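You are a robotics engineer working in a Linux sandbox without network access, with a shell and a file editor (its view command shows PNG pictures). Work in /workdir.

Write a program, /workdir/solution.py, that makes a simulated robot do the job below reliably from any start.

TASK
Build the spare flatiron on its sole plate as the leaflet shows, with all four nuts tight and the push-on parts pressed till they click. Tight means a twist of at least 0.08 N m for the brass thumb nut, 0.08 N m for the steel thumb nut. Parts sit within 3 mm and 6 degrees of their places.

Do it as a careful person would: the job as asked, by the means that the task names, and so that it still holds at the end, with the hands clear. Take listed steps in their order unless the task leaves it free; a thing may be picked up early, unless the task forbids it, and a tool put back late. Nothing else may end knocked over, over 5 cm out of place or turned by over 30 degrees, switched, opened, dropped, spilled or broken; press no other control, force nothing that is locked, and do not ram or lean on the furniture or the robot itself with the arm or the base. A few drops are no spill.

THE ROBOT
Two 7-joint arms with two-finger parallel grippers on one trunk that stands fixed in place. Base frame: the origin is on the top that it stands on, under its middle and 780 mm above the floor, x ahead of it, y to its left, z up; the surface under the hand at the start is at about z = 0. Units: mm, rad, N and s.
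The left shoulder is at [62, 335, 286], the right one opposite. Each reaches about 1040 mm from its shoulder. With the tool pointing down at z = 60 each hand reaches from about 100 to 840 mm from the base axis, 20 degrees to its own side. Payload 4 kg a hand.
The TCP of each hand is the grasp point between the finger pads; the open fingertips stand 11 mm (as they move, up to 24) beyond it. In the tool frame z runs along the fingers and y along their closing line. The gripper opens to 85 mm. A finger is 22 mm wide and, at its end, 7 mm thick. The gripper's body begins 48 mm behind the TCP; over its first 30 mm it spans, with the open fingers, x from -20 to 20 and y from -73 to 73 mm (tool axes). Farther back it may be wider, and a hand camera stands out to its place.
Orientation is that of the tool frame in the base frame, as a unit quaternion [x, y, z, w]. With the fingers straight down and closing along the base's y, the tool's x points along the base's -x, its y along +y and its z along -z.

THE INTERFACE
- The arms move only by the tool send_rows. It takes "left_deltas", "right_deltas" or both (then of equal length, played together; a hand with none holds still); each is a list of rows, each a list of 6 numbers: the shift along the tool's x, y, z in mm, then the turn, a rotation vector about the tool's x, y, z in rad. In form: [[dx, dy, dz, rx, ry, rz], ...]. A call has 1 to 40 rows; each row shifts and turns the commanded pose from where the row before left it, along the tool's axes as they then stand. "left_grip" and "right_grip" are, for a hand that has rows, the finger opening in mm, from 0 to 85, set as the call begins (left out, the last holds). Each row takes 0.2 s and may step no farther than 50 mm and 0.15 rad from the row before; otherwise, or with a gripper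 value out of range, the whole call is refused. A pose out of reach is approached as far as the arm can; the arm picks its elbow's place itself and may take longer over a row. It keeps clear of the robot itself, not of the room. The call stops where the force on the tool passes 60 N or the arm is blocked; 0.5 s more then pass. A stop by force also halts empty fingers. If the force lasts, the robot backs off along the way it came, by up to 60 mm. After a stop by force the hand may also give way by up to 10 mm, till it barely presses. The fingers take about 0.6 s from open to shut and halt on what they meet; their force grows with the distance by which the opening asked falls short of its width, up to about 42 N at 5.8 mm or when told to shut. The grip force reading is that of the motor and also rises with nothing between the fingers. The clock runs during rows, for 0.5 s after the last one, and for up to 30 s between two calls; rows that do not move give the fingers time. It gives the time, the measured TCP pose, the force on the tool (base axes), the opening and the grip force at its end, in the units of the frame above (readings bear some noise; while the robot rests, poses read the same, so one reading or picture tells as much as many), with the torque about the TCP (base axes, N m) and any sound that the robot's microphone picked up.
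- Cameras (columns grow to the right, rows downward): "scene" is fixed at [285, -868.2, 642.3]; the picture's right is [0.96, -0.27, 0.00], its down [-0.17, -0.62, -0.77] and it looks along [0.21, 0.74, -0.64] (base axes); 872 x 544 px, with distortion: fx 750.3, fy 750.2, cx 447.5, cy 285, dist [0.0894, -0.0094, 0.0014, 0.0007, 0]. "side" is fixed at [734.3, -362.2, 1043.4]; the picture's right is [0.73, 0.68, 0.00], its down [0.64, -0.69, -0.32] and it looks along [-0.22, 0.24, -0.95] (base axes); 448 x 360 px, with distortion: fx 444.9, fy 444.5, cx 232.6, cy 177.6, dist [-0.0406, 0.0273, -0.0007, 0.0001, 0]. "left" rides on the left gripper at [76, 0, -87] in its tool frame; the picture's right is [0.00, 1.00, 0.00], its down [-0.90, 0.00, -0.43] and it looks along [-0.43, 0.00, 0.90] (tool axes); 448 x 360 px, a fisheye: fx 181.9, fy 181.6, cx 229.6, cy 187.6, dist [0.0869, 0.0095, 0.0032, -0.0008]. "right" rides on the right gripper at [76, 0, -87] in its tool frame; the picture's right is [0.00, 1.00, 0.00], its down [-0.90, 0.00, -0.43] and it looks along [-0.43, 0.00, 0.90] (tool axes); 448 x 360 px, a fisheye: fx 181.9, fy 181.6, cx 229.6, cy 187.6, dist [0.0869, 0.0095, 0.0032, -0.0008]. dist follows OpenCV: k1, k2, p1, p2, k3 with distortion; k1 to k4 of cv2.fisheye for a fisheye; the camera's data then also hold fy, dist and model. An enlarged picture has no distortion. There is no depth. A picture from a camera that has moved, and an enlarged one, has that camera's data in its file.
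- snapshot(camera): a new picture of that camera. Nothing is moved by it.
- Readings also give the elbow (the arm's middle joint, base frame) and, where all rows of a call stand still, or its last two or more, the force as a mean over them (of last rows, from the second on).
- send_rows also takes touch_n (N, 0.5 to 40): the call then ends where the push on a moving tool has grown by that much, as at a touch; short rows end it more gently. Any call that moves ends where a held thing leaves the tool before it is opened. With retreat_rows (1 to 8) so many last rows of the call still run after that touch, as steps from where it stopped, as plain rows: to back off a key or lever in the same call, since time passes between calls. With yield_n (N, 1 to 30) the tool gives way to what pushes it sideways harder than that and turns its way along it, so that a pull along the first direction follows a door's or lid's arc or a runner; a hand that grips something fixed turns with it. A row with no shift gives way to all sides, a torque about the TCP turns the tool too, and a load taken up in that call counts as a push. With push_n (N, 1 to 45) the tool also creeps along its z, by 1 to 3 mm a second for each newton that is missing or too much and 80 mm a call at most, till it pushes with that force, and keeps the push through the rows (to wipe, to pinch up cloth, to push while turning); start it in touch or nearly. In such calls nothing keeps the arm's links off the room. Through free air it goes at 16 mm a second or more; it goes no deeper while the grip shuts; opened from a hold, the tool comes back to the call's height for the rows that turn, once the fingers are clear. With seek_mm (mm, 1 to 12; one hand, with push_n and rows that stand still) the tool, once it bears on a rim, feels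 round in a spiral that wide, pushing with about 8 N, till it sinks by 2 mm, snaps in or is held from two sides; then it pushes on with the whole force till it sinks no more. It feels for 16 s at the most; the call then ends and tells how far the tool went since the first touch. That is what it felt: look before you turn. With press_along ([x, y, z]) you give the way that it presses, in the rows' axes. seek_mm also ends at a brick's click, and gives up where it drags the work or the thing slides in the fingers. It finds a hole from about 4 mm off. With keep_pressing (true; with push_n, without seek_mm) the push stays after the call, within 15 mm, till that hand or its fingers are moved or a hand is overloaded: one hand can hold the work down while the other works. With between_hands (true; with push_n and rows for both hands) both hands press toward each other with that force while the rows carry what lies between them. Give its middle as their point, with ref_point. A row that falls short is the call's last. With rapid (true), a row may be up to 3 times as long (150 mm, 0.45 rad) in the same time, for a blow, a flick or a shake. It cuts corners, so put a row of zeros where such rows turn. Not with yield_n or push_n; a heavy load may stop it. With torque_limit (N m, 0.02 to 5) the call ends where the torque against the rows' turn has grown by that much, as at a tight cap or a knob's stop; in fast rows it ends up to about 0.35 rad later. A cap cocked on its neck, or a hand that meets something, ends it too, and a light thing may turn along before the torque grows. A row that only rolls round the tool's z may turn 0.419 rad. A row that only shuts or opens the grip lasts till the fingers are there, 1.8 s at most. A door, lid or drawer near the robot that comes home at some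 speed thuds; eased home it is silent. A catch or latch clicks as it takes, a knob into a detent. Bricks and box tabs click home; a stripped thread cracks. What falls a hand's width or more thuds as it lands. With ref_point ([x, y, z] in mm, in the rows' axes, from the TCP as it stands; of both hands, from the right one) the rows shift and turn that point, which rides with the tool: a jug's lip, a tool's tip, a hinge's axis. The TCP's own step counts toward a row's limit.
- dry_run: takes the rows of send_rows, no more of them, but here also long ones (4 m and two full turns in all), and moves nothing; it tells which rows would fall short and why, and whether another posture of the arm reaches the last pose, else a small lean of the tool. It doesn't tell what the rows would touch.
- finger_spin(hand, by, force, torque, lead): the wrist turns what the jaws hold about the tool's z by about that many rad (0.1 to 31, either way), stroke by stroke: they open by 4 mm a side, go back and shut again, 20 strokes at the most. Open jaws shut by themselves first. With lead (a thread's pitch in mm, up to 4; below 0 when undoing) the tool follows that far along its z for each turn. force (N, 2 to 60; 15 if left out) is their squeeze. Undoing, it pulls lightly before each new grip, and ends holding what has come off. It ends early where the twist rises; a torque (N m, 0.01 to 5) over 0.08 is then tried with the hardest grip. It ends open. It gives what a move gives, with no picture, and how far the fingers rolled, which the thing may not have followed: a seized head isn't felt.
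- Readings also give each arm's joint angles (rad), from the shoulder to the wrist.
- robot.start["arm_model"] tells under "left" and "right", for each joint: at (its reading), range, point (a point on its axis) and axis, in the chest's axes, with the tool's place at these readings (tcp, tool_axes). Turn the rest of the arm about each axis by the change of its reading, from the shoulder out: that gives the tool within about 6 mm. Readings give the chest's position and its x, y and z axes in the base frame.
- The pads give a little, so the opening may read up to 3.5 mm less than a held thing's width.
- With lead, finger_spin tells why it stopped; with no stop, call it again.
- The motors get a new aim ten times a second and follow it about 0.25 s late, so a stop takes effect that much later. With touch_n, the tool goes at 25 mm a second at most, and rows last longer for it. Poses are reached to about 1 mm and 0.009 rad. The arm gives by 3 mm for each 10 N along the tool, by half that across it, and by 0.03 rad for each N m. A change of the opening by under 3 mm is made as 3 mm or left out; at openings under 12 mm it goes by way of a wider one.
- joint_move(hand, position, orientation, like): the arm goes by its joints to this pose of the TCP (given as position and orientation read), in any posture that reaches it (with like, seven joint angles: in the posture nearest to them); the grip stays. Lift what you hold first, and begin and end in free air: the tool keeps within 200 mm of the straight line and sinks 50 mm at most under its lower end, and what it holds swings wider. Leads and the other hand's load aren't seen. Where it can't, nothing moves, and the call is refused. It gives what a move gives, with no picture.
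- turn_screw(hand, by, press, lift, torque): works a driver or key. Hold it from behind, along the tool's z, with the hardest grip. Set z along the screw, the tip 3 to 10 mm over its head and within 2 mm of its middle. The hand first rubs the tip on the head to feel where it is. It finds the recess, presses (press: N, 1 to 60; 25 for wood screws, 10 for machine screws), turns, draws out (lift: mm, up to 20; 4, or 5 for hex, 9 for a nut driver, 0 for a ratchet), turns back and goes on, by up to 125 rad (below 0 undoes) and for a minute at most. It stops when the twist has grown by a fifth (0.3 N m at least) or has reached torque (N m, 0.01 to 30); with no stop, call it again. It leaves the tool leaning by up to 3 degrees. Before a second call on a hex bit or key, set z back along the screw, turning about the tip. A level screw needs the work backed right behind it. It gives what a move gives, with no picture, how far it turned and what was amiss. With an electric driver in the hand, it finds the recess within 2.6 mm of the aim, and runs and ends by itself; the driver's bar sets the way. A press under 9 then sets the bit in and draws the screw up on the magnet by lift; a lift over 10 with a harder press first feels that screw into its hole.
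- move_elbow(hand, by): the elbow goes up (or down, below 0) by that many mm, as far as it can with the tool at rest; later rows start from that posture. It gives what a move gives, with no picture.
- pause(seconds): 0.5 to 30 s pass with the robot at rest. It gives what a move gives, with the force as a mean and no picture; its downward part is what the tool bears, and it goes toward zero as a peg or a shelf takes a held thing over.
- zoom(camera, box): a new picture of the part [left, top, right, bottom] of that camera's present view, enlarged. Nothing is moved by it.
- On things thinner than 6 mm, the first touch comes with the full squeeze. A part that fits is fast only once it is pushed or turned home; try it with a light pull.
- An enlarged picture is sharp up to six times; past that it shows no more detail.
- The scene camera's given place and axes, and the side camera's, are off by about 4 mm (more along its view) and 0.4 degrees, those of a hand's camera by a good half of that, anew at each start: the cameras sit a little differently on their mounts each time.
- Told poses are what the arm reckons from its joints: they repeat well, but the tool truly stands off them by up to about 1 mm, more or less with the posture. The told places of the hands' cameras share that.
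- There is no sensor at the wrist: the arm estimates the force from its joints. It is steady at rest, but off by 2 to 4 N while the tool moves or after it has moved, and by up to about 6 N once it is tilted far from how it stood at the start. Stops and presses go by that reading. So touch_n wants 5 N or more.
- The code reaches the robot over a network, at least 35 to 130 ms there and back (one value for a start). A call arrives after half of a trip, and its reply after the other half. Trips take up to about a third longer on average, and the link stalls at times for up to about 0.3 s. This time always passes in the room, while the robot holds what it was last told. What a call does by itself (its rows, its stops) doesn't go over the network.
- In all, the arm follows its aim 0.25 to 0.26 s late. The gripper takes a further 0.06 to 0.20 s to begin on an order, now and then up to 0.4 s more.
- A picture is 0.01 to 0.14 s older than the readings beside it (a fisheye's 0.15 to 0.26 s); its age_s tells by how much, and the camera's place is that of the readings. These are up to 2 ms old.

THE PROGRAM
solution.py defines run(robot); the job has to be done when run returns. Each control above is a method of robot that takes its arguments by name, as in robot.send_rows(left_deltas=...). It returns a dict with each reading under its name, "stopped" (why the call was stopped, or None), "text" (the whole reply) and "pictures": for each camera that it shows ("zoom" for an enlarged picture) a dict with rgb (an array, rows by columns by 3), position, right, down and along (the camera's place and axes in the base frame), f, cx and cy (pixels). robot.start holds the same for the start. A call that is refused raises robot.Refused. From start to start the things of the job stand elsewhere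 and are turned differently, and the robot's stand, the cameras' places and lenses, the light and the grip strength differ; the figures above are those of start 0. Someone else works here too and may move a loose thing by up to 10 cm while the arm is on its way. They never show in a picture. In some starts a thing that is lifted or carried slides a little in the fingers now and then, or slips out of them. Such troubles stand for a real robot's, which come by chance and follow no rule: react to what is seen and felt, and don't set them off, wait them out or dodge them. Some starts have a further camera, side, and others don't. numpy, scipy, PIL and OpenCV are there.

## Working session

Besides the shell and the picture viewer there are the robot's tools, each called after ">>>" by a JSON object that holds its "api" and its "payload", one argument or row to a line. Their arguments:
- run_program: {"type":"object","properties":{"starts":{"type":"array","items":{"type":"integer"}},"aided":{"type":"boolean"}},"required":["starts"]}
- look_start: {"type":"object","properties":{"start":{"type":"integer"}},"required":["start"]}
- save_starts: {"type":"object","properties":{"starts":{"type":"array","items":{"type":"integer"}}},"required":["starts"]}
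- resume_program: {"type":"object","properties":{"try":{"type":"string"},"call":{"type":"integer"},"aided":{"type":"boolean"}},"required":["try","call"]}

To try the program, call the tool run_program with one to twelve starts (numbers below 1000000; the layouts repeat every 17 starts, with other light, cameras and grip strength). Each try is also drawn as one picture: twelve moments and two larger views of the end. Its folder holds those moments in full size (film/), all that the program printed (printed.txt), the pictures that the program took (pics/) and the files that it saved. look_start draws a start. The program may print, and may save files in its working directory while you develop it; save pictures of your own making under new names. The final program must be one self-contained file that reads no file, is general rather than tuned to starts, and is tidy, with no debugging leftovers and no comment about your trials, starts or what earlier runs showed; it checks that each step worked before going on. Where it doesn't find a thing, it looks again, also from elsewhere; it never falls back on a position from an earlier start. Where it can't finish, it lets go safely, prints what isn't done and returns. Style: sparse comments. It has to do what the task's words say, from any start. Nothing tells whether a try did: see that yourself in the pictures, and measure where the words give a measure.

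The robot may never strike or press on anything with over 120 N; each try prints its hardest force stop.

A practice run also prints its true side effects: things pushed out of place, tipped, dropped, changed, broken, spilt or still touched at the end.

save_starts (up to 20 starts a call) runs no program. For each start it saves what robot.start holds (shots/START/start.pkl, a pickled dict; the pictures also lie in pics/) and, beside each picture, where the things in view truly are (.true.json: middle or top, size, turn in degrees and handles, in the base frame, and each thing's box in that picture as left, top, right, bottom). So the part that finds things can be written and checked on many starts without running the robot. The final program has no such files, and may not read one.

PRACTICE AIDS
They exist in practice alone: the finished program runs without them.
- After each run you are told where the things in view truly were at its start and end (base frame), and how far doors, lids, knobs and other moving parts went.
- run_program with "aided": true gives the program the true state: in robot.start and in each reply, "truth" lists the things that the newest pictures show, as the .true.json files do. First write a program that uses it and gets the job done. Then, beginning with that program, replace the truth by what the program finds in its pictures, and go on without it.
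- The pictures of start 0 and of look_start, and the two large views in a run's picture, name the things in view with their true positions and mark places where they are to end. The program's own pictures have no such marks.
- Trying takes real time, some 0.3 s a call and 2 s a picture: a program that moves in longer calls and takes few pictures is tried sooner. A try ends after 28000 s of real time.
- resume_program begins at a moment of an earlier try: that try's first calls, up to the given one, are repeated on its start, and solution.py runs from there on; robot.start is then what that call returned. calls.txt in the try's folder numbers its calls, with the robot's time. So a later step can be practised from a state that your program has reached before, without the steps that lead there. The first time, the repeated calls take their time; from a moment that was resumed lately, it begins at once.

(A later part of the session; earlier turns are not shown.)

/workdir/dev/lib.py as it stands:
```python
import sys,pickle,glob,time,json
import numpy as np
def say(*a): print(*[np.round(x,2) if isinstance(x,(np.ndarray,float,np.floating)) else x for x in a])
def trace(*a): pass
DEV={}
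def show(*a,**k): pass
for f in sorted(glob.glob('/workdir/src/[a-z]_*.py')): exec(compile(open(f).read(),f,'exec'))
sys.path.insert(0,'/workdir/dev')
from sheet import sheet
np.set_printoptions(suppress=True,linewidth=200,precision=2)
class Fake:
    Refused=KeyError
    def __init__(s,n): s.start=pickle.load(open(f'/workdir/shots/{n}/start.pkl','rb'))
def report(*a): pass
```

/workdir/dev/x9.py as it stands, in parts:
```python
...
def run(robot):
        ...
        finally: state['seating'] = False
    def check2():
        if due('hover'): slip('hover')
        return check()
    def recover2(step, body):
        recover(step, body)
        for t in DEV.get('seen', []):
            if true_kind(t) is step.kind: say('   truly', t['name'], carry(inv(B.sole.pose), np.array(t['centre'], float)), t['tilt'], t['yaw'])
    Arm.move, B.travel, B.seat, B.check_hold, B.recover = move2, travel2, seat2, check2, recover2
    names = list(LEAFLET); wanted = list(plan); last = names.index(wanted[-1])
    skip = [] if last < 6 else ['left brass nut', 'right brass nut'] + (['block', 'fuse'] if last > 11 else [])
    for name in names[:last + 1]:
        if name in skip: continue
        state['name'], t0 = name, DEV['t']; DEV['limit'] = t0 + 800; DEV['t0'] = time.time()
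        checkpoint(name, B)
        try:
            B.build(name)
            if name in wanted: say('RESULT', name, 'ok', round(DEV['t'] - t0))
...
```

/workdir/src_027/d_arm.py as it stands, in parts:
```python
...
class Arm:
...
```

>>> {"api": "run_program", "payload": {
  "starts": [1,2,3,4,5,6,7,8,11,12,13,15],
  "aided": true
}}

```text
start 1: the program crashed; ended at 13 s after 18 calls; force stops 0; side effects: none; picture: runs/029_start1/film.png
truly, at the start (base frame, mm): beige heating element middle [244.0, -152.0, 18.0], turned 45.0 degrees; black pressure plate middle [304.0, -212.0, 20.0], turned 45.0 degrees; white ceramic spacer middle [420.0, -222.0, 13.0], turned 174.0 degrees; blue thermostat middle [480.0, -124.0, 18.0], turned 35.0 degrees; brown terminal block middle [487.0, -285.0, 19.0], turned -176.0 degrees; shiny iron cover middle [618.0, 200.0, 29.0], turned 45.0 degrees; red iron deck middle [677.0, 125.0, 21.0], turned 45.0 degrees; brass thumb nut middle [545.0, -260.0, 5.0], turned 30.0 degrees; brass thumb nut middle [603.0, -186.0, 5.0], turned 26.0 degrees; yellow spindle middle [345.0, -121.0, 15.0], turned 179.0 degrees; green thermal fuse middle [196.0, -235.0, 16.0], turned -163.0 degrees; steel thumb nut middle [356.0, -308.0, 15.0], turned 129.0 degrees; steel thumb nut middle [400.0, -118.0, 15.0], turned 7.0 degrees; black temperature knob middle [390.0, -347.0, 15.0], turned 145.0 degrees; red iron handle middle [827.0, 90.0, 22.0], turned 88.0 degrees; small pilot bulb middle [651.0, -51.0, 15.0], turned 149.0 degrees
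truly, at the end (base frame, mm): beige heating element middle [244.0, -152.0, 18.0], turned 45.0 degrees; black pressure plate middle [304.0, -212.0, 20.0], turned 45.0 degrees; white ceramic spacer middle [420.0, -222.0, 13.0], turned 174.0 degrees; blue thermostat middle [480.0, -124.0, 18.0], turned 35.0 degrees; brown terminal block middle [487.0, -285.0, 19.0], turned -176.0 degrees; shiny iron cover middle [618.0, 200.0, 29.0], turned 45.0 degrees; red iron deck middle [677.0, 125.0, 21.0], turned 45.0 degrees; brass thumb nut middle [545.0, -260.0, 5.0], turned 30.0 degrees; brass thumb nut middle [603.0, -186.0, 5.0], turned 26.0 degrees; yellow spindle middle [345.0, -121.0, 15.0], turned 179.0 degrees; green thermal fuse middle [196.0, -235.0, 16.0], turned -163.0 degrees; steel thumb nut middle [356.0, -308.0, 15.0], turned 129.0 degrees; steel thumb nut middle [400.0, -118.0, 15.0], turned 7.0 degrees; black temperature knob middle [390.0, -347.0, 15.0], turned 145.0 degrees; red iron handle middle [827.0, 90.0, 22.0], turned 88.0 degrees; small pilot bulb middle [651.0, -51.0, 15.0], turned 149.0 degrees
Traceback (most recent call last):
  File "solution.py", line 2602, in run
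    checkpoint(name, B)
    ~~~~~~~~~~^^^^^^^^^
  File "solution.py", line 2499, in checkpoint
    open(f"state_{DEV['calls']:04d}_{tag.replace(' ', '_')}.pkl", 'wb').write(dump(builder, builder.rig.robot))
                                                                              ~~~~^^^^^^^^^^^^^^^^^^^^^^^^^^^^
  File "solution.py", line 2483, in dump
    b = io.BytesIO(); p = Keep(b); p.table = {id(v): k for k, v in dev_table(robot).items() if v is not None}; p.dump(o)
                                                                                                               ~~~~~~^^^
AttributeError: Can't get local object 'run.<locals>.travel2'

start 2: the program crashed; ended at 13 s after 18 calls; force stops 0; side effects: none; picture: runs/029_start2/film.png
truly, at the start (base frame, mm): beige heating element middle [209.0, -116.0, 18.0], turned 45.0 degrees; black pressure plate middle [269.0, -176.0, 20.0], turned 45.0 degrees; white ceramic spacer middle [407.0, -202.0, 13.0], turned -34.0 degrees; blue thermostat middle [444.0, -114.0, 18.0], turned -177.0 degrees; brown terminal block middle [170.0, -220.0, 19.0], turned -168.0 degrees; shiny iron cover middle [582.0, 236.0, 29.0], turned 45.0 degrees; red iron deck middle [641.0, 161.0, 21.0], turned 45.0 degrees; brass thumb nut middle [344.0, -332.0, 14.0], turned 139.0 degrees; brass thumb nut middle [513.0, -213.0, 7.0], turned 57.0 degrees; yellow spindle middle [333.0, -179.0, 15.0], turned -131.0 degrees; green thermal fuse middle [478.0, -48.0, 16.0], turned 106.0 degrees; steel thumb nut middle [285.0, -268.0, 15.0], turned 113.0 degrees; steel thumb nut middle [454.0, -271.0, 8.0], turned 51.0 degrees; black temperature knob middle [479.0, -161.0, 15.0], turned -60.0 degrees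; red iron handle middle [740.0, 100.0, 22.0], turned -151.0 degrees; small pilot bulb middle [582.0, 65.0, 15.0], turned -145.0 degrees
truly, at the end (base frame, mm): beige heating element middle [209.0, -116.0, 18.0], turned 45.0 degrees; black pressure plate middle [269.0, -176.0, 20.0], turned 45.0 degrees; white ceramic spacer middle [407.0, -202.0, 13.0], turned -34.0 degrees; blue thermostat middle [444.0, -114.0, 18.0], turned -177.0 degrees; brown terminal block middle [170.0, -220.0, 19.0], turned -168.0 degrees; shiny iron cover middle [582.0, 236.0, 29.0], turned 45.0 degrees; red iron deck middle [641.0, 161.0, 21.0], turned 45.0 degrees; brass thumb nut middle [344.0, -332.0, 14.0], turned 139.0 degrees; brass thumb nut middle [513.0, -213.0, 7.0], turned 57.0 degrees; yellow spindle middle [333.0, -179.0, 15.0], turned -131.0 degrees; green thermal fuse middle [478.0, -48.0, 16.0], turned 106.0 degrees; steel thumb nut middle [285.0, -268.0, 15.0], turned 113.0 degrees; steel thumb nut middle [454.0, -271.0, 8.0], turned 51.0 degrees; black temperature knob middle [479.0, -161.0, 15.0], turned -60.0 degrees; red iron handle middle [740.0, 100.0, 22.0], turned -151.0 degrees; small pilot bulb middle [582.0, 65.0, 15.0], turned -145.0 degrees
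Traceback (most recent call last):
  File "solution.py", line 2602, in run
    checkpoint(name, B)
    ~~~~~~~~~~^^^^^^^^^
  File "solution.py", line 2499, in checkpoint
    open(f"state_{DEV['calls']:04d}_{tag.replace(' ', '_')}.pkl", 'wb').write(dump(builder, builder.rig.robot))
                                                                              ~~~~^^^^^^^^^^^^^^^^^^^^^^^^^^^^
  File "solution.py", line 2483, in dump
    b = io.BytesIO(); p = Keep(b); p.table = {id(v): k for k, v in dev_table(robot).items() if v is not None}; p.dump(o)
                                                                                                               ~~~~~~^^^
AttributeError: Can't get local object 'run.<locals>.travel2'

start 3: the program crashed; ended at 13 s after 18 calls; force stops 0; side effects: none; picture: runs/029_start3/film.png
truly, at the start (base frame, mm): beige heating element middle [244.0, -152.0, 18.0], turned 45.0 degrees; black pressure plate middle [304.0, -212.0, 20.0], turned 45.0 degrees; white ceramic spacer middle [356.0, -445.0, 4.0], turned -162.0 degrees; blue thermostat middle [374.0, -264.0, 18.0], turned 59.0 degrees; brown terminal block middle [457.0, -262.0, 19.0], turned -37.0 degrees; shiny iron cover middle [618.0, 200.0, 29.0], turned 45.0 degrees; red iron deck middle [677.0, 125.0, 21.0], turned 45.0 degrees; brass thumb nut middle [326.0, -373.0, 14.0], turned -119.0 degrees; brass thumb nut middle [462.0, -138.0, 14.0], turned 73.0 degrees; yellow spindle middle [389.0, -373.0, 15.0], turned -146.0 degrees; green thermal fuse middle [342.0, -313.0, 16.0], turned 63.0 degrees; steel thumb nut middle [301.0, -298.0, 15.0], turned 33.0 degrees; steel thumb nut middle [200.0, -260.0, 15.0], turned -142.0 degrees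; black temperature knob middle [535.0, -124.0, 15.0], turned -178.0 degrees; red iron handle middle [752.0, 51.0, 22.0], turned 90.0 degrees; small pilot bulb middle [672.0, -58.0, 15.0], turned -178.0 degrees
truly, at the end (base frame, mm): beige heating element middle [244.0, -152.0, 18.0], turned 45.0 degrees; black pressure plate middle [304.0, -212.0, 20.0], turned 45.0 degrees; white ceramic spacer middle [356.0, -445.0, 4.0], turned -162.0 degrees; blue thermostat middle [374.0, -264.0, 18.0], turned 59.0 degrees; brown terminal block middle [457.0, -262.0, 19.0], turned -37.0 degrees; shiny iron cover middle [618.0, 200.0, 29.0], turned 45.0 degrees; red iron deck middle [677.0, 125.0, 21.0], turned 45.0 degrees; brass thumb nut middle [326.0, -373.0, 14.0], turned -119.0 degrees; brass thumb nut middle [462.0, -138.0, 14.0], turned 73.0 degrees; yellow spindle middle [389.0, -373.0, 15.0], turned -146.0 degrees; green thermal fuse middle [342.0, -313.0, 16.0], turned 63.0 degrees; steel thumb nut middle [301.0, -298.0, 15.0], turned 33.0 degrees; steel thumb nut middle [200.0, -260.0, 15.0], turned -142.0 degrees; black temperature knob middle [535.0, -124.0, 15.0], turned -178.0 degrees; red iron handle middle [752.0, 51.0, 22.0], turned 90.0 degrees; small pilot bulb middle [672.0, -58.0, 15.0], turned -178.0 degrees
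Traceback (most recent call last):
  File "solution.py", line 2602, in run
    checkpoint(name, B)
    ~~~~~~~~~~^^^^^^^^^
  File "solution.py", line 2499, in checkpoint
    open(f"state_{DEV['calls']:04d}_{tag.replace(' ', '_')}.pkl", 'wb').write(dump(builder, builder.rig.robot))
                                                                              ~~~~^^^^^^^^^^^^^^^^^^^^^^^^^^^^
  File "solution.py", line 2483, in dump
    b = io.BytesIO(); p = Keep(b); p.table = {id(v): k for k, v in dev_table(robot).items() if v is not None}; p.dump(o)
                                                                                                               ~~~~~~^^^
AttributeError: Can't get local object 'run.<locals>.travel2'

start 4: the program crashed; ended at 13 s after 18 calls; force stops 0; side effects: none; picture: runs/029_start4/film.png
truly, at the start (base frame, mm): beige heating element middle [244.0, -152.0, 18.0], turned 45.0 degrees; black pressure plate middle [304.0, -212.0, 20.0], turned 45.0 degrees; white ceramic spacer middle [320.0, -383.0, 13.0], turned -15.0 degrees; blue thermostat middle [393.0, -324.0, 18.0], turned -110.0 degrees; brown terminal block middle [381.0, -240.0, 19.0], turned -120.0 degrees; shiny iron cover middle [618.0, 200.0, 29.0], turned 45.0 degrees; red iron deck middle [677.0, 125.0, 21.0], turned 45.0 degrees; brass thumb nut middle [406.0, -132.0, 14.0], turned -97.0 degrees; brass thumb nut middle [588.0, -167.0, 14.0], turned -122.0 degrees; yellow spindle middle [349.0, -78.0, 15.0], turned 127.0 degrees; green thermal fuse middle [322.0, -291.0, 16.0], turned -43.0 degrees; steel thumb nut middle [545.0, -179.0, 15.0], turned -107.0 degrees; steel thumb nut middle [344.0, -116.0, 15.0], turned -39.0 degrees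; black temperature knob middle [490.0, -294.0, 13.0], turned 8.0 degrees; red iron handle middle [790.0, 40.0, 22.0], turned 8.0 degrees; small pilot bulb middle [553.0, -76.0, 15.0], turned -152.0 degrees
truly, at the end (base frame, mm): beige heating element middle [244.0, -152.0, 18.0], turned 45.0 degrees; black pressure plate middle [304.0, -212.0, 20.0], turned 45.0 degrees; white ceramic spacer middle [320.0, -383.0, 13.0], turned -15.0 degrees; blue thermostat middle [393.0, -324.0, 18.0], turned -110.0 degrees; brown terminal block middle [381.0, -240.0, 19.0], turned -120.0 degrees; shiny iron cover middle [618.0, 200.0, 29.0], turned 45.0 degrees; red iron deck middle [677.0, 125.0, 21.0], turned 45.0 degrees; brass thumb nut middle [406.0, -132.0, 14.0], turned -97.0 degrees; brass thumb nut middle [588.0, -167.0, 14.0], turned -122.0 degrees; yellow spindle middle [349.0, -78.0, 15.0], turned 127.0 degrees; green thermal fuse middle [322.0, -291.0, 16.0], turned -43.0 degrees; steel thumb nut middle [545.0, -179.0, 15.0], turned -107.0 degrees; steel thumb nut middle [344.0, -116.0, 15.0], turned -39.0 degrees; black temperature knob middle [490.0, -294.0, 13.0], turned 8.0 degrees; red iron handle middle [790.0, 40.0, 22.0], turned 8.0 degrees; small pilot bulb middle [553.0, -76.0, 15.0], turned -152.0 degrees
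Traceback (most recent call last):
  File "solution.py", line 2602, in run
    checkpoint(name, B)
    ~~~~~~~~~~^^^^^^^^^
  File "solution.py", line 2499, in checkpoint
    open(f"state_{DEV['calls']:04d}_{tag.replace(' ', '_')}.pkl", 'wb').write(dump(builder, builder.rig.robot))
                                                                              ~~~~^^^^^^^^^^^^^^^^^^^^^^^^^^^^
  File "solution.py", line 2483, in dump
    b = io.BytesIO(); p = Keep(b); p.table = {id(v): k for k, v in dev_table(robot).items() if v is not None}; p.dump(o)
                                                                                                               ~~~~~~^^^
AttributeError: Can't get local object 'run.<locals>.travel2'

start 5: the program crashed; ended at 13 s after 18 calls; force stops 0; side effects: none; picture: runs/029_start5/film.png
truly, at the start (base frame, mm): beige heating element middle [244.0, -152.0, 18.0], turned 45.0 degrees; black pressure plate middle [304.0, -212.0, 20.0], turned 45.0 degrees; white ceramic spacer middle [339.0, -380.0, 13.0], turned -122.0 degrees; blue thermostat middle [491.0, -277.0, 18.0], turned -16.0 degrees; brown terminal block middle [207.0, -303.0, 14.0], turned 93.0 degrees; shiny iron cover middle [618.0, 200.0, 29.0], turned 45.0 degrees; red iron deck middle [677.0, 125.0, 21.0], turned 45.0 degrees; brass thumb nut middle [265.0, -309.0, 14.0], turned -26.0 degrees; brass thumb nut middle [391.0, -217.0, 14.0], turned 32.0 degrees; yellow spindle middle [600.0, -194.0, 9.0], turned -2.0 degrees; green thermal fuse middle [375.0, -327.0, 16.0], turned -78.0 degrees; steel thumb nut middle [353.0, -84.0, 15.0], turned 75.0 degrees; steel thumb nut middle [434.0, -286.0, 15.0], turned 38.0 degrees; black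 temperature knob middle [515.0, -117.0, 15.0], turned -65.0 degrees; red iron handle middle [730.0, -15.0, 22.0], turned 63.0 degrees; small pilot bulb middle [597.0, 33.0, 15.0], turned 155.0 degrees
truly, at the end (base frame, mm): beige heating element middle [244.0, -152.0, 18.0], turned 45.0 degrees; black pressure plate middle [304.0, -212.0, 20.0], turned 45.0 degrees; white ceramic spacer middle [339.0, -380.0, 13.0], turned -122.0 degrees; blue thermostat middle [491.0, -277.0, 18.0], turned -16.0 degrees; brown terminal block middle [207.0, -303.0, 14.0], turned 93.0 degrees; shiny iron cover middle [618.0, 200.0, 29.0], turned 45.0 degrees; red iron deck middle [677.0, 125.0, 21.0], turned 45.0 degrees; brass thumb nut middle [265.0, -309.0, 14.0], turned -26.0 degrees; brass thumb nut middle [391.0, -217.0, 14.0], turned 32.0 degrees; yellow spindle middle [600.0, -194.0, 9.0], turned -2.0 degrees; green thermal fuse middle [375.0, -327.0, 16.0], turned -78.0 degrees; steel thumb nut middle [353.0, -84.0, 15.0], turned 75.0 degrees; steel thumb nut middle [434.0, -286.0, 15.0], turned 38.0 degrees; black temperature knob middle [515.0, -117.0, 15.0], turned -65.0 degrees; red iron handle middle [730.0, -15.0, 22.0], turned 63.0 degrees; small pilot bulb middle [597.0, 33.0, 15.0], turned 155.0 degrees
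Traceback (most recent call last):
  File "solution.py", line 2602, in run
    checkpoint(name, B)
    ~~~~~~~~~~^^^^^^^^^
  File "solution.py", line 2499, in checkpoint
    open(f"state_{DEV['calls']:04d}_{tag.replace(' ', '_')}.pkl", 'wb').write(dump(builder, builder.rig.robot))
                                                                              ~~~~^^^^^^^^^^^^^^^^^^^^^^^^^^^^
  File "solution.py", line 2483, in dump
    b = io.BytesIO(); p = Keep(b); p.table = {id(v): k for k, v in dev_table(robot).items() if v is not None}; p.dump(o)
                                                                                                               ~~~~~~^^^
AttributeError: Can't get local object 'run.<locals>.travel2'

start 6: the program crashed; ended at 14 s after 18 calls; force stops 0; side effects: none; picture: runs/029_start6/film.png
truly, at the start (base frame, mm): beige heating element middle [244.0, -152.0, 18.0], turned 45.0 degrees; black pressure plate middle [304.0, -212.0, 20.0], turned 45.0 degrees; white ceramic spacer middle [508.0, -210.0, 13.0], turned 30.0 degrees; blue thermostat middle [194.0, -279.0, 15.0], turned 46.0 degrees; brown terminal block middle [489.0, -141.0, 19.0], turned 1.0 degrees; shiny iron cover middle [618.0, 200.0, 29.0], turned 45.0 degrees; red iron deck middle [677.0, 125.0, 21.0], turned 45.0 degrees; brass thumb nut middle [368.0, -86.0, 14.0], turned -148.0 degrees; brass thumb nut middle [310.0, -362.0, 14.0], turned 86.0 degrees; yellow spindle middle [249.0, -342.0, 6.0], turned -18.0 degrees; green thermal fuse middle [501.0, -299.0, 6.0], turned 47.0 degrees; steel thumb nut middle [518.0, -103.0, 15.0], turned -94.0 degrees; steel thumb nut middle [422.0, -152.0, 15.0], turned 151.0 degrees; black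 temperature knob middle [551.0, -173.0, 15.0], turned -129.0 degrees; red iron handle middle [701.0, -40.0, 22.0], turned 65.0 degrees; small pilot bulb middle [545.0, -53.0, 15.0], turned -24.0 degrees
truly, at the end (base frame, mm): beige heating element middle [244.0, -152.0, 18.0], turned 45.0 degrees; black pressure plate middle [304.0, -212.0, 20.0], turned 45.0 degrees; white ceramic spacer middle [508.0, -210.0, 13.0], turned 30.0 degrees; blue thermostat middle [194.0, -279.0, 15.0], turned 46.0 degrees; brown terminal block middle [489.0, -141.0, 19.0], turned 1.0 degrees; shiny iron cover middle [618.0, 200.0, 29.0], turned 45.0 degrees; red iron deck middle [677.0, 125.0, 21.0], turned 45.0 degrees; brass thumb nut middle [368.0, -86.0, 14.0], turned -148.0 degrees; brass thumb nut middle [310.0, -362.0, 14.0], turned 86.0 degrees; yellow spindle middle [249.0, -342.0, 6.0], turned -18.0 degrees; green thermal fuse middle [501.0, -299.0, 6.0], turned 47.0 degrees; steel thumb nut middle [518.0, -103.0, 15.0], turned -94.0 degrees; steel thumb nut middle [422.0, -152.0, 15.0], turned 151.0 degrees; black temperature knob middle [551.0, -173.0, 15.0], turned -129.0 degrees; red iron handle middle [701.0, -40.0, 22.0], turned 65.0 degrees; small pilot bulb middle [545.0, -53.0, 15.0], turned -24.0 degrees
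Traceback (most recent call last):
  File "solution.py", line 2602, in run
    checkpoint(name, B)
    ~~~~~~~~~~^^^^^^^^^
  File "solution.py", line 2499, in checkpoint
    open(f"state_{DEV['calls']:04d}_{tag.replace(' ', '_')}.pkl", 'wb').write(dump(builder, builder.rig.robot))
                                                                              ~~~~^^^^^^^^^^^^^^^^^^^^^^^^^^^^
  File "solution.py", line 2483, in dump
    b = io.BytesIO(); p = Keep(b); p.table = {id(v): k for k, v in dev_table(robot).items() if v is not None}; p.dump(o)
                                                                                                               ~~~~~~^^^
AttributeError: Can't get local object 'run.<locals>.travel2'

start 7: the program crashed; ended at 13 s after 18 calls; force stops 0; side effects: none; picture: runs/029_start7/film.png
truly, at the start (base frame, mm): beige heating element middle [244.0, -152.0, 18.0], turned 45.0 degrees; black pressure plate middle [304.0, -212.0, 20.0], turned 45.0 degrees; white ceramic spacer middle [549.0, -207.0, 13.0], turned -90.0 degrees; blue thermostat middle [427.0, -321.0, 18.0], turned 51.0 degrees; brown terminal block middle [325.0, -423.0, 8.0], turned 53.0 degrees; shiny iron cover middle [618.0, 200.0, 29.0], turned 45.0 degrees; red iron deck middle [677.0, 125.0, 21.0], turned 45.0 degrees; brass thumb nut middle [500.0, -204.0, 14.0], turned -82.0 degrees; brass thumb nut middle [337.0, -351.0, 14.0], turned 114.0 degrees; yellow spindle middle [400.0, -366.0, 15.0], turned -95.0 degrees; green thermal fuse middle [610.0, -183.0, 6.0], turned 45.0 degrees; steel thumb nut middle [432.0, -162.0, 15.0], turned -84.0 degrees; steel thumb nut middle [531.0, -258.0, 8.0], turned -134.0 degrees;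 black temperature knob middle [527.0, -89.0, 15.0], turned -162.0 degrees; red iron handle middle [743.0, 5.0, 22.0], turned 71.0 degrees; small pilot bulb middle [578.0, 67.0, 15.0], turned 144.0 degrees
truly, at the end (base frame, mm): beige heating element middle [244.0, -152.0, 18.0], turned 45.0 degrees; black pressure plate middle [304.0, -212.0, 20.0], turned 45.0 degrees; white ceramic spacer middle [549.0, -207.0, 13.0], turned -90.0 degrees; blue thermostat middle [427.0, -321.0, 18.0], turned 51.0 degrees; brown terminal block middle [325.0, -423.0, 8.0], turned 53.0 degrees; shiny iron cover middle [618.0, 200.0, 29.0], turned 45.0 degrees; red iron deck middle [677.0, 125.0, 21.0], turned 45.0 degrees; brass thumb nut middle [500.0, -204.0, 14.0], turned -82.0 degrees; brass thumb nut middle [337.0, -351.0, 14.0], turned 114.0 degrees; yellow spindle middle [400.0, -366.0, 15.0], turned -95.0 degrees; green thermal fuse middle [610.0, -183.0, 6.0], turned 45.0 degrees; steel thumb nut middle [432.0, -162.0, 15.0], turned -84.0 degrees; steel thumb nut middle [531.0, -258.0, 8.0], turned -134.0 degrees; black temperature knob middle [527.0, -89.0, 15.0], turned -162.0 degrees; red iron handle middle [743.0, 5.0, 22.0], turned 71.0 degrees; small pilot bulb middle [578.0, 67.0, 15.0], turned 144.0 degrees
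Traceback (most recent call last):
  File "solution.py", line 2602, in run
    checkpoint(name, B)
    ~~~~~~~~~~^^^^^^^^^
  File "solution.py", line 2499, in checkpoint
    open(f"state_{DEV['calls']:04d}_{tag.replace(' ', '_')}.pkl", 'wb').write(dump(builder, builder.rig.robot))
                                                                              ~~~~^^^^^^^^^^^^^^^^^^^^^^^^^^^^
  File "solution.py", line 2483, in dump
    b = io.BytesIO(); p = Keep(b); p.table = {id(v): k for k, v in dev_table(robot).items() if v is not None}; p.dump(o)
                                                                                                               ~~~~~~^^^
AttributeError: Can't get local object 'run.<locals>.travel2'

start 8: the program crashed; ended at 14 s after 18 calls; force stops 0; side effects: none; picture: runs/029_start8/film.png
truly, at the start (base frame, mm): beige heating element middle [209.0, -116.0, 18.0], turned 45.0 degrees; black pressure plate middle [269.0, -176.0, 20.0], turned 45.0 degrees; white ceramic spacer middle [153.0, -206.0, 13.0], turned -116.0 degrees; blue thermostat middle [298.0, -366.0, 18.0], turned 171.0 degrees; brown terminal block middle [504.0, -200.0, 19.0], turned -38.0 degrees; shiny iron cover middle [582.0, 236.0, 29.0], turned 45.0 degrees; red iron deck middle [641.0, 161.0, 21.0], turned 45.0 degrees; brass thumb nut middle [197.0, -293.0, 5.0], turned 7.0 degrees; brass thumb nut middle [378.0, -169.0, 14.0], turned -38.0 degrees; yellow spindle middle [251.0, -307.0, 15.0], turned -161.0 degrees; green thermal fuse middle [187.0, -232.0, 16.0], turned 103.0 degrees; steel thumb nut middle [445.0, -238.0, 15.0], turned 62.0 degrees; steel thumb nut middle [371.0, -335.0, 15.0], turned 80.0 degrees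; black temperature knob middle [574.0, -126.0, 15.0], turned -135.0 degrees; red iron handle middle [753.0, 112.0, 22.0], turned -95.0 degrees; small pilot bulb middle [685.0, -15.0, 15.0], turned -172.0 degrees
truly, at the end (base frame, mm): beige heating element middle [209.0, -116.0, 18.0], turned 45.0 degrees; black pressure plate middle [269.0, -176.0, 20.0], turned 45.0 degrees; white ceramic spacer middle [153.0, -206.0, 13.0], turned -116.0 degrees; blue thermostat middle [298.0, -366.0, 18.0], turned 171.0 degrees; brown terminal block middle [504.0, -200.0, 19.0], turned -38.0 degrees; shiny iron cover middle [582.0, 236.0, 29.0], turned 45.0 degrees; red iron deck middle [641.0, 161.0, 21.0], turned 45.0 degrees; brass thumb nut middle [197.0, -293.0, 5.0], turned 7.0 degrees; brass thumb nut middle [378.0, -169.0, 14.0], turned -38.0 degrees; yellow spindle middle [251.0, -307.0, 15.0], turned -161.0 degrees; green thermal fuse middle [187.0, -232.0, 16.0], turned 103.0 degrees; steel thumb nut middle [445.0, -238.0, 15.0], turned 62.0 degrees; steel thumb nut middle [371.0, -335.0, 15.0], turned 80.0 degrees; black temperature knob middle [574.0, -126.0, 15.0], turned -135.0 degrees; red iron handle middle [753.0, 112.0, 22.0], turned -95.0 degrees; small pilot bulb middle [685.0, -15.0, 15.0], turned -172.0 degrees
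Traceback (most recent call last):
  File "solution.py", line 2602, in run
    checkpoint(name, B)
    ~~~~~~~~~~^^^^^^^^^
  File "solution.py", line 2499, in checkpoint
    open(f"state_{DEV['calls']:04d}_{tag.replace(' ', '_')}.pkl", 'wb').write(dump(builder, builder.rig.robot))
                                                                              ~~~~^^^^^^^^^^^^^^^^^^^^^^^^^^^^
  File "solution.py", line 2483, in dump
    b = io.BytesIO(); p = Keep(b); p.table = {id(v): k for k, v in dev_table(robot).items() if v is not None}; p.dump(o)
                                                                                                               ~~~~~~^^^
AttributeError: Can't get local object 'run.<locals>.travel2'

start 11: the program crashed; ended at 14 s after 18 calls; force stops 0; side effects: none; picture: runs/029_start11/film.png
truly, at the start (base frame, mm): beige heating element middle [244.0, -152.0, 18.0], turned 45.0 degrees; black pressure plate middle [304.0, -212.0, 20.0], turned 45.0 degrees; white ceramic spacer middle [361.0, -109.0, 13.0], turned -14.0 degrees; blue thermostat middle [303.0, -356.0, 18.0], turned -101.0 degrees; brown terminal block middle [196.0, -262.0, 19.0], turned -121.0 degrees; shiny iron cover middle [618.0, 200.0, 29.0], turned 45.0 degrees; red iron deck middle [677.0, 125.0, 21.0], turned 45.0 degrees; brass thumb nut middle [374.0, -141.0, 14.0], turned 51.0 degrees; brass thumb nut middle [502.0, -116.0, 14.0], turned -85.0 degrees; yellow spindle middle [412.0, -266.0, 15.0], turned 2.0 degrees; green thermal fuse middle [472.0, -130.0, 16.0], turned -54.0 degrees; steel thumb nut middle [325.0, -314.0, 15.0], turned 72.0 degrees; steel thumb nut middle [515.0, -161.0, 15.0], turned -35.0 degrees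; black temperature knob middle [330.0, -414.0, 12.0], turned 86.0 degrees; red iron handle middle [767.0, 20.0, 22.0], turned 47.0 degrees; small pilot bulb middle [702.0, -66.0, 15.0], turned 161.0 degrees
truly, at the end (base frame, mm): beige heating element middle [244.0, -152.0, 18.0], turned 45.0 degrees; black pressure plate middle [304.0, -212.0, 20.0], turned 45.0 degrees; white ceramic spacer middle [361.0, -109.0, 13.0], turned -14.0 degrees; blue thermostat middle [303.0, -356.0, 18.0], turned -101.0 degrees; brown terminal block middle [196.0, -262.0, 19.0], turned -121.0 degrees; shiny iron cover middle [618.0, 200.0, 29.0], turned 45.0 degrees; red iron deck middle [677.0, 125.0, 21.0], turned 45.0 degrees; brass thumb nut middle [374.0, -141.0, 14.0], turned 51.0 degrees; brass thumb nut middle [502.0, -116.0, 14.0], turned -85.0 degrees; yellow spindle middle [412.0, -266.0, 15.0], turned 2.0 degrees; green thermal fuse middle [472.0, -130.0, 16.0], turned -54.0 degrees; steel thumb nut middle [325.0, -314.0, 15.0], turned 72.0 degrees; steel thumb nut middle [515.0, -161.0, 15.0], turned -35.0 degrees; black temperature knob middle [330.0, -414.0, 12.0], turned 86.0 degrees; red iron handle middle [767.0, 20.0, 22.0], turned 47.0 degrees; small pilot bulb middle [702.0, -66.0, 15.0], turned 161.0 degrees
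Traceback (most recent call last):
  File "solution.py", line 2602, in run
    checkpoint(name, B)
    ~~~~~~~~~~^^^^^^^^^
  File "solution.py", line 2499, in checkpoint
    open(f"state_{DEV['calls']:04d}_{tag.replace(' ', '_')}.pkl", 'wb').write(dump(builder, builder.rig.robot))
                                                                              ~~~~^^^^^^^^^^^^^^^^^^^^^^^^^^^^
  File "solution.py", line 2483, in dump
    b = io.BytesIO(); p = Keep(b); p.table = {id(v): k for k, v in dev_table(robot).items() if v is not None}; p.dump(o)
                                                                                                               ~~~~~~^^^
AttributeError: Can't get local object 'run.<locals>.travel2'

start 12: the program crashed; ended at 13 s after 18 calls; force stops 0; side effects: none; picture: runs/029_start12/film.png
truly, at the start (base frame, mm): beige heating element middle [209.0, -116.0, 18.0], turned 45.0 degrees; black pressure plate middle [269.0, -176.0, 20.0], turned 45.0 degrees; white ceramic spacer middle [482.0, -222.0, 13.0], turned 17.0 degrees; blue thermostat middle [434.0, -208.0, 18.0], turned -136.0 degrees; brown terminal block middle [179.0, -243.0, 19.0], turned -171.0 degrees; shiny iron cover middle [582.0, 236.0, 29.0], turned 45.0 degrees; red iron deck middle [641.0, 160.0, 21.0], turned 45.0 degrees; brass thumb nut middle [390.0, -149.0, 14.0], turned -19.0 degrees; brass thumb nut middle [547.0, -149.0, 14.0], turned 131.0 degrees; yellow spindle middle [438.0, -158.0, 15.0], turned -28.0 degrees; green thermal fuse middle [336.0, -192.0, 16.0], turned -138.0 degrees; steel thumb nut middle [336.0, -80.0, 15.0], turned -23.0 degrees; steel thumb nut middle [332.0, -239.0, 15.0], turned -171.0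 degrees; black temperature knob middle [459.0, -104.0, 15.0], turned -98.0 degrees; red iron handle middle [749.0, 122.0, 22.0], turned 18.0 degrees; small pilot bulb middle [562.0, -16.0, 15.0], turned 77.0 degrees
truly, at the end (base frame, mm): beige heating element middle [209.0, -116.0, 18.0], turned 45.0 degrees; black pressure plate middle [269.0, -176.0, 20.0], turned 45.0 degrees; white ceramic spacer middle [482.0, -222.0, 13.0], turned 17.0 degrees; blue thermostat middle [434.0, -208.0, 18.0], turned -136.0 degrees; brown terminal block middle [179.0, -243.0, 19.0], turned -171.0 degrees; shiny iron cover middle [582.0, 236.0, 29.0], turned 45.0 degrees; red iron deck middle [641.0, 160.0, 21.0], turned 45.0 degrees; brass thumb nut middle [390.0, -149.0, 14.0], turned -19.0 degrees; brass thumb nut middle [547.0, -149.0, 14.0], turned 131.0 degrees; yellow spindle middle [438.0, -158.0, 15.0], turned -28.0 degrees; green thermal fuse middle [336.0, -192.0, 16.0], turned -138.0 degrees; steel thumb nut middle [336.0, -80.0, 15.0], turned -23.0 degrees; steel thumb nut middle [332.0, -239.0, 15.0], turned -171.0 degrees; black temperature knob middle [459.0, -104.0, 15.0], turned -98.0 degrees; red iron handle middle [749.0, 122.0, 22.0], turned 18.0 degrees; small pilot bulb middle [562.0, -16.0, 15.0], turned 77.0 degrees
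Traceback (most recent call last):
  File "solution.py", line 2602, in run
    checkpoint(name, B)
    ~~~~~~~~~~^^^^^^^^^
  File "solution.py", line 2499, in checkpoint
    open(f"state_{DEV['calls']:04d}_{tag.replace(' ', '_')}.pkl", 'wb').write(dump(builder, builder.rig.robot))
                                                                              ~~~~^^^^^^^^^^^^^^^^^^^^^^^^^^^^
  File "solution.py", line 2483, in dump
    b = io.BytesIO(); p = Keep(b); p.table = {id(v): k for k, v in dev_table(robot).items() if v is not None}; p.dump(o)
                                                                                                               ~~~~~~^^^
AttributeError: Can't get local object 'run.<locals>.travel2'

start 13: the program crashed; ended at 13 s after 18 calls; force stops 0; side effects: none; picture: runs/029_start13/film.png
truly, at the start (base frame, mm): beige heating element middle [244.0, -152.0, 18.0], turned 45.0 degrees; black pressure plate middle [304.0, -212.0, 20.0], turned 45.0 degrees; white ceramic spacer middle [529.0, -113.0, 13.0], turned -93.0 degrees; blue thermostat middle [476.0, -157.0, 18.0], turned -55.0 degrees; brown terminal block middle [417.0, -345.0, 19.0], turned -178.0 degrees; shiny iron cover middle [618.0, 200.0, 29.0], turned 45.0 degrees; red iron deck middle [677.0, 125.0, 21.0], turned 45.0 degrees; brass thumb nut middle [324.0, -416.0, 5.0], turned -133.0 degrees; brass thumb nut middle [554.0, -214.0, 14.0], turned 7.0 degrees; yellow spindle middle [355.0, -97.0, 15.0], turned 177.0 degrees; green thermal fuse middle [324.0, -328.0, 16.0], turned 156.0 degrees; steel thumb nut middle [434.0, -177.0, 15.0], turned -60.0 degrees; steel thumb nut middle [385.0, -417.0, 8.0], turned -133.0 degrees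; black temperature knob middle [397.0, -132.0, 15.0], turned -59.0 degrees; red iron handle middle [718.0, 47.0, 22.0], turned 54.0 degrees; small pilot bulb middle [815.0, 39.0, 15.0], turned 62.0 degrees
truly, at the end (base frame, mm): beige heating element middle [244.0, -152.0, 18.0], turned 45.0 degrees; black pressure plate middle [304.0, -212.0, 20.0], turned 45.0 degrees; white ceramic spacer middle [529.0, -113.0, 13.0], turned -93.0 degrees; blue thermostat middle [476.0, -157.0, 18.0], turned -55.0 degrees; brown terminal block middle [417.0, -345.0, 19.0], turned -178.0 degrees; shiny iron cover middle [618.0, 200.0, 29.0], turned 45.0 degrees; red iron deck middle [677.0, 125.0, 21.0], turned 45.0 degrees; brass thumb nut middle [324.0, -416.0, 5.0], turned -133.0 degrees; brass thumb nut middle [554.0, -214.0, 14.0], turned 7.0 degrees; yellow spindle middle [355.0, -97.0, 15.0], turned 177.0 degrees; green thermal fuse middle [324.0, -328.0, 16.0], turned 156.0 degrees; steel thumb nut middle [434.0, -177.0, 15.0], turned -60.0 degrees; steel thumb nut middle [385.0, -417.0, 8.0], turned -133.0 degrees; black temperature knob middle [397.0, -132.0, 15.0], turned -59.0 degrees; red iron handle middle [718.0, 47.0, 22.0], turned 54.0 degrees; small pilot bulb middle [815.0, 39.0, 15.0], turned 62.0 degrees
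Traceback (most recent call last):
  File "solution.py", line 2602, in run
    checkpoint(name, B)
    ~~~~~~~~~~^^^^^^^^^
  File "solution.py", line 2499, in checkpoint
    open(f"state_{DEV['calls']:04d}_{tag.replace(' ', '_')}.pkl", 'wb').write(dump(builder, builder.rig.robot))
                                                                              ~~~~^^^^^^^^^^^^^^^^^^^^^^^^^^^^
  File "solution.py", line 2483, in dump
    b = io.BytesIO(); p = Keep(b); p.table = {id(v): k for k, v in dev_table(robot).items() if v is not None}; p.dump(o)
                                                                                                               ~~~~~~^^^
AttributeError: Can't get local object 'run.<locals>.travel2'

start 15: the program crashed; ended at 15 s after 18 calls; force stops 0; side effects: none; picture: runs/029_start15/film.png
truly, at the start (base frame, mm): beige heating element middle [244.0, -152.0, 18.0], turned 45.0 degrees; black pressure plate middle [304.0, -212.0, 20.0], turned 45.0 degrees; white ceramic spacer middle [392.0, -308.0, 13.0], turned 112.0 degrees; blue thermostat middle [285.0, -370.0, 14.0], turned 124.0 degrees; brown terminal block middle [354.0, -279.0, 19.0], turned 114.0 degrees; shiny iron cover middle [618.0, 200.0, 29.0], turned 45.0 degrees; red iron deck middle [677.0, 125.0, 21.0], turned 45.0 degrees; brass thumb nut middle [528.0, -236.0, 14.0], turned -91.0 degrees; brass thumb nut middle [378.0, -136.0, 14.0], turned -92.0 degrees; yellow spindle middle [217.0, -280.0, 15.0], turned -11.0 degrees; green thermal fuse middle [475.0, -330.0, 7.0], turned 77.0 degrees; steel thumb nut middle [600.0, -198.0, 8.0], turned -144.0 degrees; steel thumb nut middle [392.0, -378.0, 15.0], turned 32.0 degrees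; black temperature knob middle [547.0, -112.0, 15.0], turned 63.0 degrees; red iron handle middle [742.0, 71.0, 47.0], turned 45.0 degrees; small pilot bulb middle [590.0, -33.0, 15.0], turned 26.0 degrees
truly, at the end (base frame, mm): beige heating element middle [244.0, -152.0, 18.0], turned 45.0 degrees; black pressure plate middle [304.0, -212.0, 20.0], turned 45.0 degrees; white ceramic spacer middle [392.0, -308.0, 13.0], turned 112.0 degrees; blue thermostat middle [285.0, -370.0, 14.0], turned 124.0 degrees; brown terminal block middle [354.0, -279.0, 19.0], turned 114.0 degrees; shiny iron cover middle [618.0, 200.0, 29.0], turned 45.0 degrees; red iron deck middle [677.0, 125.0, 21.0], turned 45.0 degrees; brass thumb nut middle [528.0, -236.0, 14.0], turned -91.0 degrees; brass thumb nut middle [378.0, -136.0, 14.0], turned -92.0 degrees; yellow spindle middle [217.0, -280.0, 15.0], turned -11.0 degrees; green thermal fuse middle [475.0, -330.0, 7.0], turned 77.0 degrees; steel thumb nut middle [600.0, -198.0, 8.0], turned -144.0 degrees; steel thumb nut middle [392.0, -378.0, 15.0], turned 32.0 degrees; black temperature knob middle [547.0, -112.0, 15.0], turned 63.0 degrees; red iron handle middle [742.0, 71.0, 47.0], turned 45.0 degrees; small pilot bulb middle [590.0, -33.0, 15.0], turned 26.0 degrees
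Traceback (most recent call last):
  File "solution.py", line 2602, in run
    checkpoint(name, B)
    ~~~~~~~~~~^^^^^^^^^
  File "solution.py", line 2499, in checkpoint
    open(f"state_{DEV['calls']:04d}_{tag.replace(' ', '_')}.pkl", 'wb').write(dump(builder, builder.rig.robot))
                                                                              ~~~~^^^^^^^^^^^^^^^^^^^^^^^^^^^^
  File "solution.py", line 2483, in dump
    b = io.BytesIO(); p = Keep(b); p.table = {id(v): k for k, v in dev_table(robot).items() if v is not None}; p.dump(o)
                                                                                                               ~~~~~~^^^
AttributeError: Can't get local object 'run.<locals>.travel2'
```

```bash
cd /workdir; export OMP_NUM_THREADS=1 OPENBLAS_NUM_THREADS=1; rm -rf runs/029_*; python3 - <<'EOF'
s=open('/workdir/dev/x9.py').read()
s=s.replace("    Arm.move, B.travel, B.seat, B.check_hold, B.recover = move2, travel2, seat2, check2, recover2\n",
"    Arm.move = move2\n    for n, f in dict(travel=travel2, seat=seat2, check_hold=check2, recover=recover2).items(): setattr(Builder, n, staticmethod(f))\n")
open('/workdir/dev/x9.py','w').write(s)
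EOF
sed -n 150,260p dev/sim.py | cut -c1-220 | tail -45
```

```text
        r=np.linalg.norm(u,axis=1,keepdims=True)+1e-9; a=r/(1+.087*r*r); p=u/r*np.tan(np.minimum(a,1.3))
        f=448/np.ptp(p[:4],axis=0).max(); m=(p[:4].min(0)+p[:4].max(0))/2
        return {'pictures':{'zoom':dict(rgb=BLANK,f=f,cx=224-f*m[0],cy=224-f*m[1],position=C[:3,3],right=C[:3,0],down=C[:3,1],along=C[:3,2])},'text':'','stopped':None}
def truth_near(shape,T,views,reach):
    F=np.eye(4)
    if views and views[0].camera is views[0].__dict__.get('mount_of',MOUNT): F=inv(S.T[views[0].side])
    mid=np.mean(shape.bounds,0); out=[]
    for b in [S.W.board]+S.W.bodies:
        if b.shape is shape:
            P=F@b.pose
            if b.kind is SPACER and P[:3,2]@T[:3,2]<0: b.pose=flipped(SPACER,b.pose); P=F@b.pose
            if b.kind.turns==0: R=swing(T[:3,2],P[:3,2])@T[:3,:3]; P=pose(R,P[:3,3])
            if b.kind.turns==2 and P[:3,0]@T[:3,0]<0: P=P@pose(turn(Z,np.pi))
            d=np.linalg.norm(carry(P,thinned(shape.corners,20))-carry(T,thinned(shape.corners,20)),axis=1).mean()
            scr=[(o.shape,F@o.pose,0) for o in S.W.bodies if o is not b] if b is not S.W.board else []
            if d<reach and sum(len(visible_edges(shape,P,v,scr)[0]) for v in views)>10: out.append((d,P))
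    return min(out,key=lambda o:o[0])[1] if out else None
def noisy(T,k=1): return moved(T,S.rng.normal(0,.2*k,3))
def fit(shape,T,views,reaches,spread,axes=None,screens=(),pivot=None,start=None):
    P=truth_near(shape,T,views,1.5*reaches[0]); return T if P is None else noisy(P)
def support(shape,T,views,screens=(),reach=.5): return .8 if truth_near(shape,T,views,1.5) is not None else .1
def refined(body,views,screens,floors,reach): return fit(body.shape,body.pose,views,(reach,),0)
def judged(kind,T,views,screens):
    b=Body(kind,T); b.score=b.evidence=.75 if truth_near(kind.shape,T,views,1.5) is not None else .2; return b
def balance(*a): return np.ones(3)
def slid(body,views): return body.pose
def upside_down(body,views): return False if any(abs(unit(v.eye-body.middle)@body.pose[:3,2])>.45 for v in views) else None
def search(views,world,iron,kinds,region,hints=(),focus=(),bar=LIKELY):
    found=[]
    for b in S.W.bodies[2:]:
        p=carry(inv(world.board.pose),b.middle)[:2]
        if b.kind in kinds and not(focus and b.kind.large) and (p>region[0]).all() and (p<region[1]).all() and len(showing(views,b.middle,0))>1 and not any(h and h[0] is b for h in S.held.values()):
            n=Body(b.kind,noisy(b.pose,1 if focus else 3)); n.score=n.evidence=.75
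            if all(overlap(n,o)<=.1 for o in world.bodies): found.append(n)
    return found,[]
Arm.calibrate=lambda s:True
def _press(arm,forces):
    S.t+=1.3*len(forces)
    if S.rng.random()<(.5 if len(forces)<4 else .9): arm.rig.clicks+=1
Arm.press=_press
for a in sys.argv[1:] if sys.argv[0].endswith("sim.py") else []:
    n,seed,faults=(list(map(int,a.split(':')))+[0,0])[:3]; t0=time.process_time()
    robot=Sim(n,seed,faults); run(robot)
    print(a,f'on {len(S.on)} sim {S.t:.0f}s cpu {time.process_time()-t0:.0f}s mem {resource.getrusage(0).ru_maxrss//1024}',dict(S.calls),'hits',len(S.hits),'picks',{k:v for k,v in S.picks.items() if v>1},'turns',[round(f
    if os.environ.get('P'): print('    ',*[p for p in S.plans if '*' not in p or '/0/' not in p or float(p.split('/m')[1])<3.5])
```

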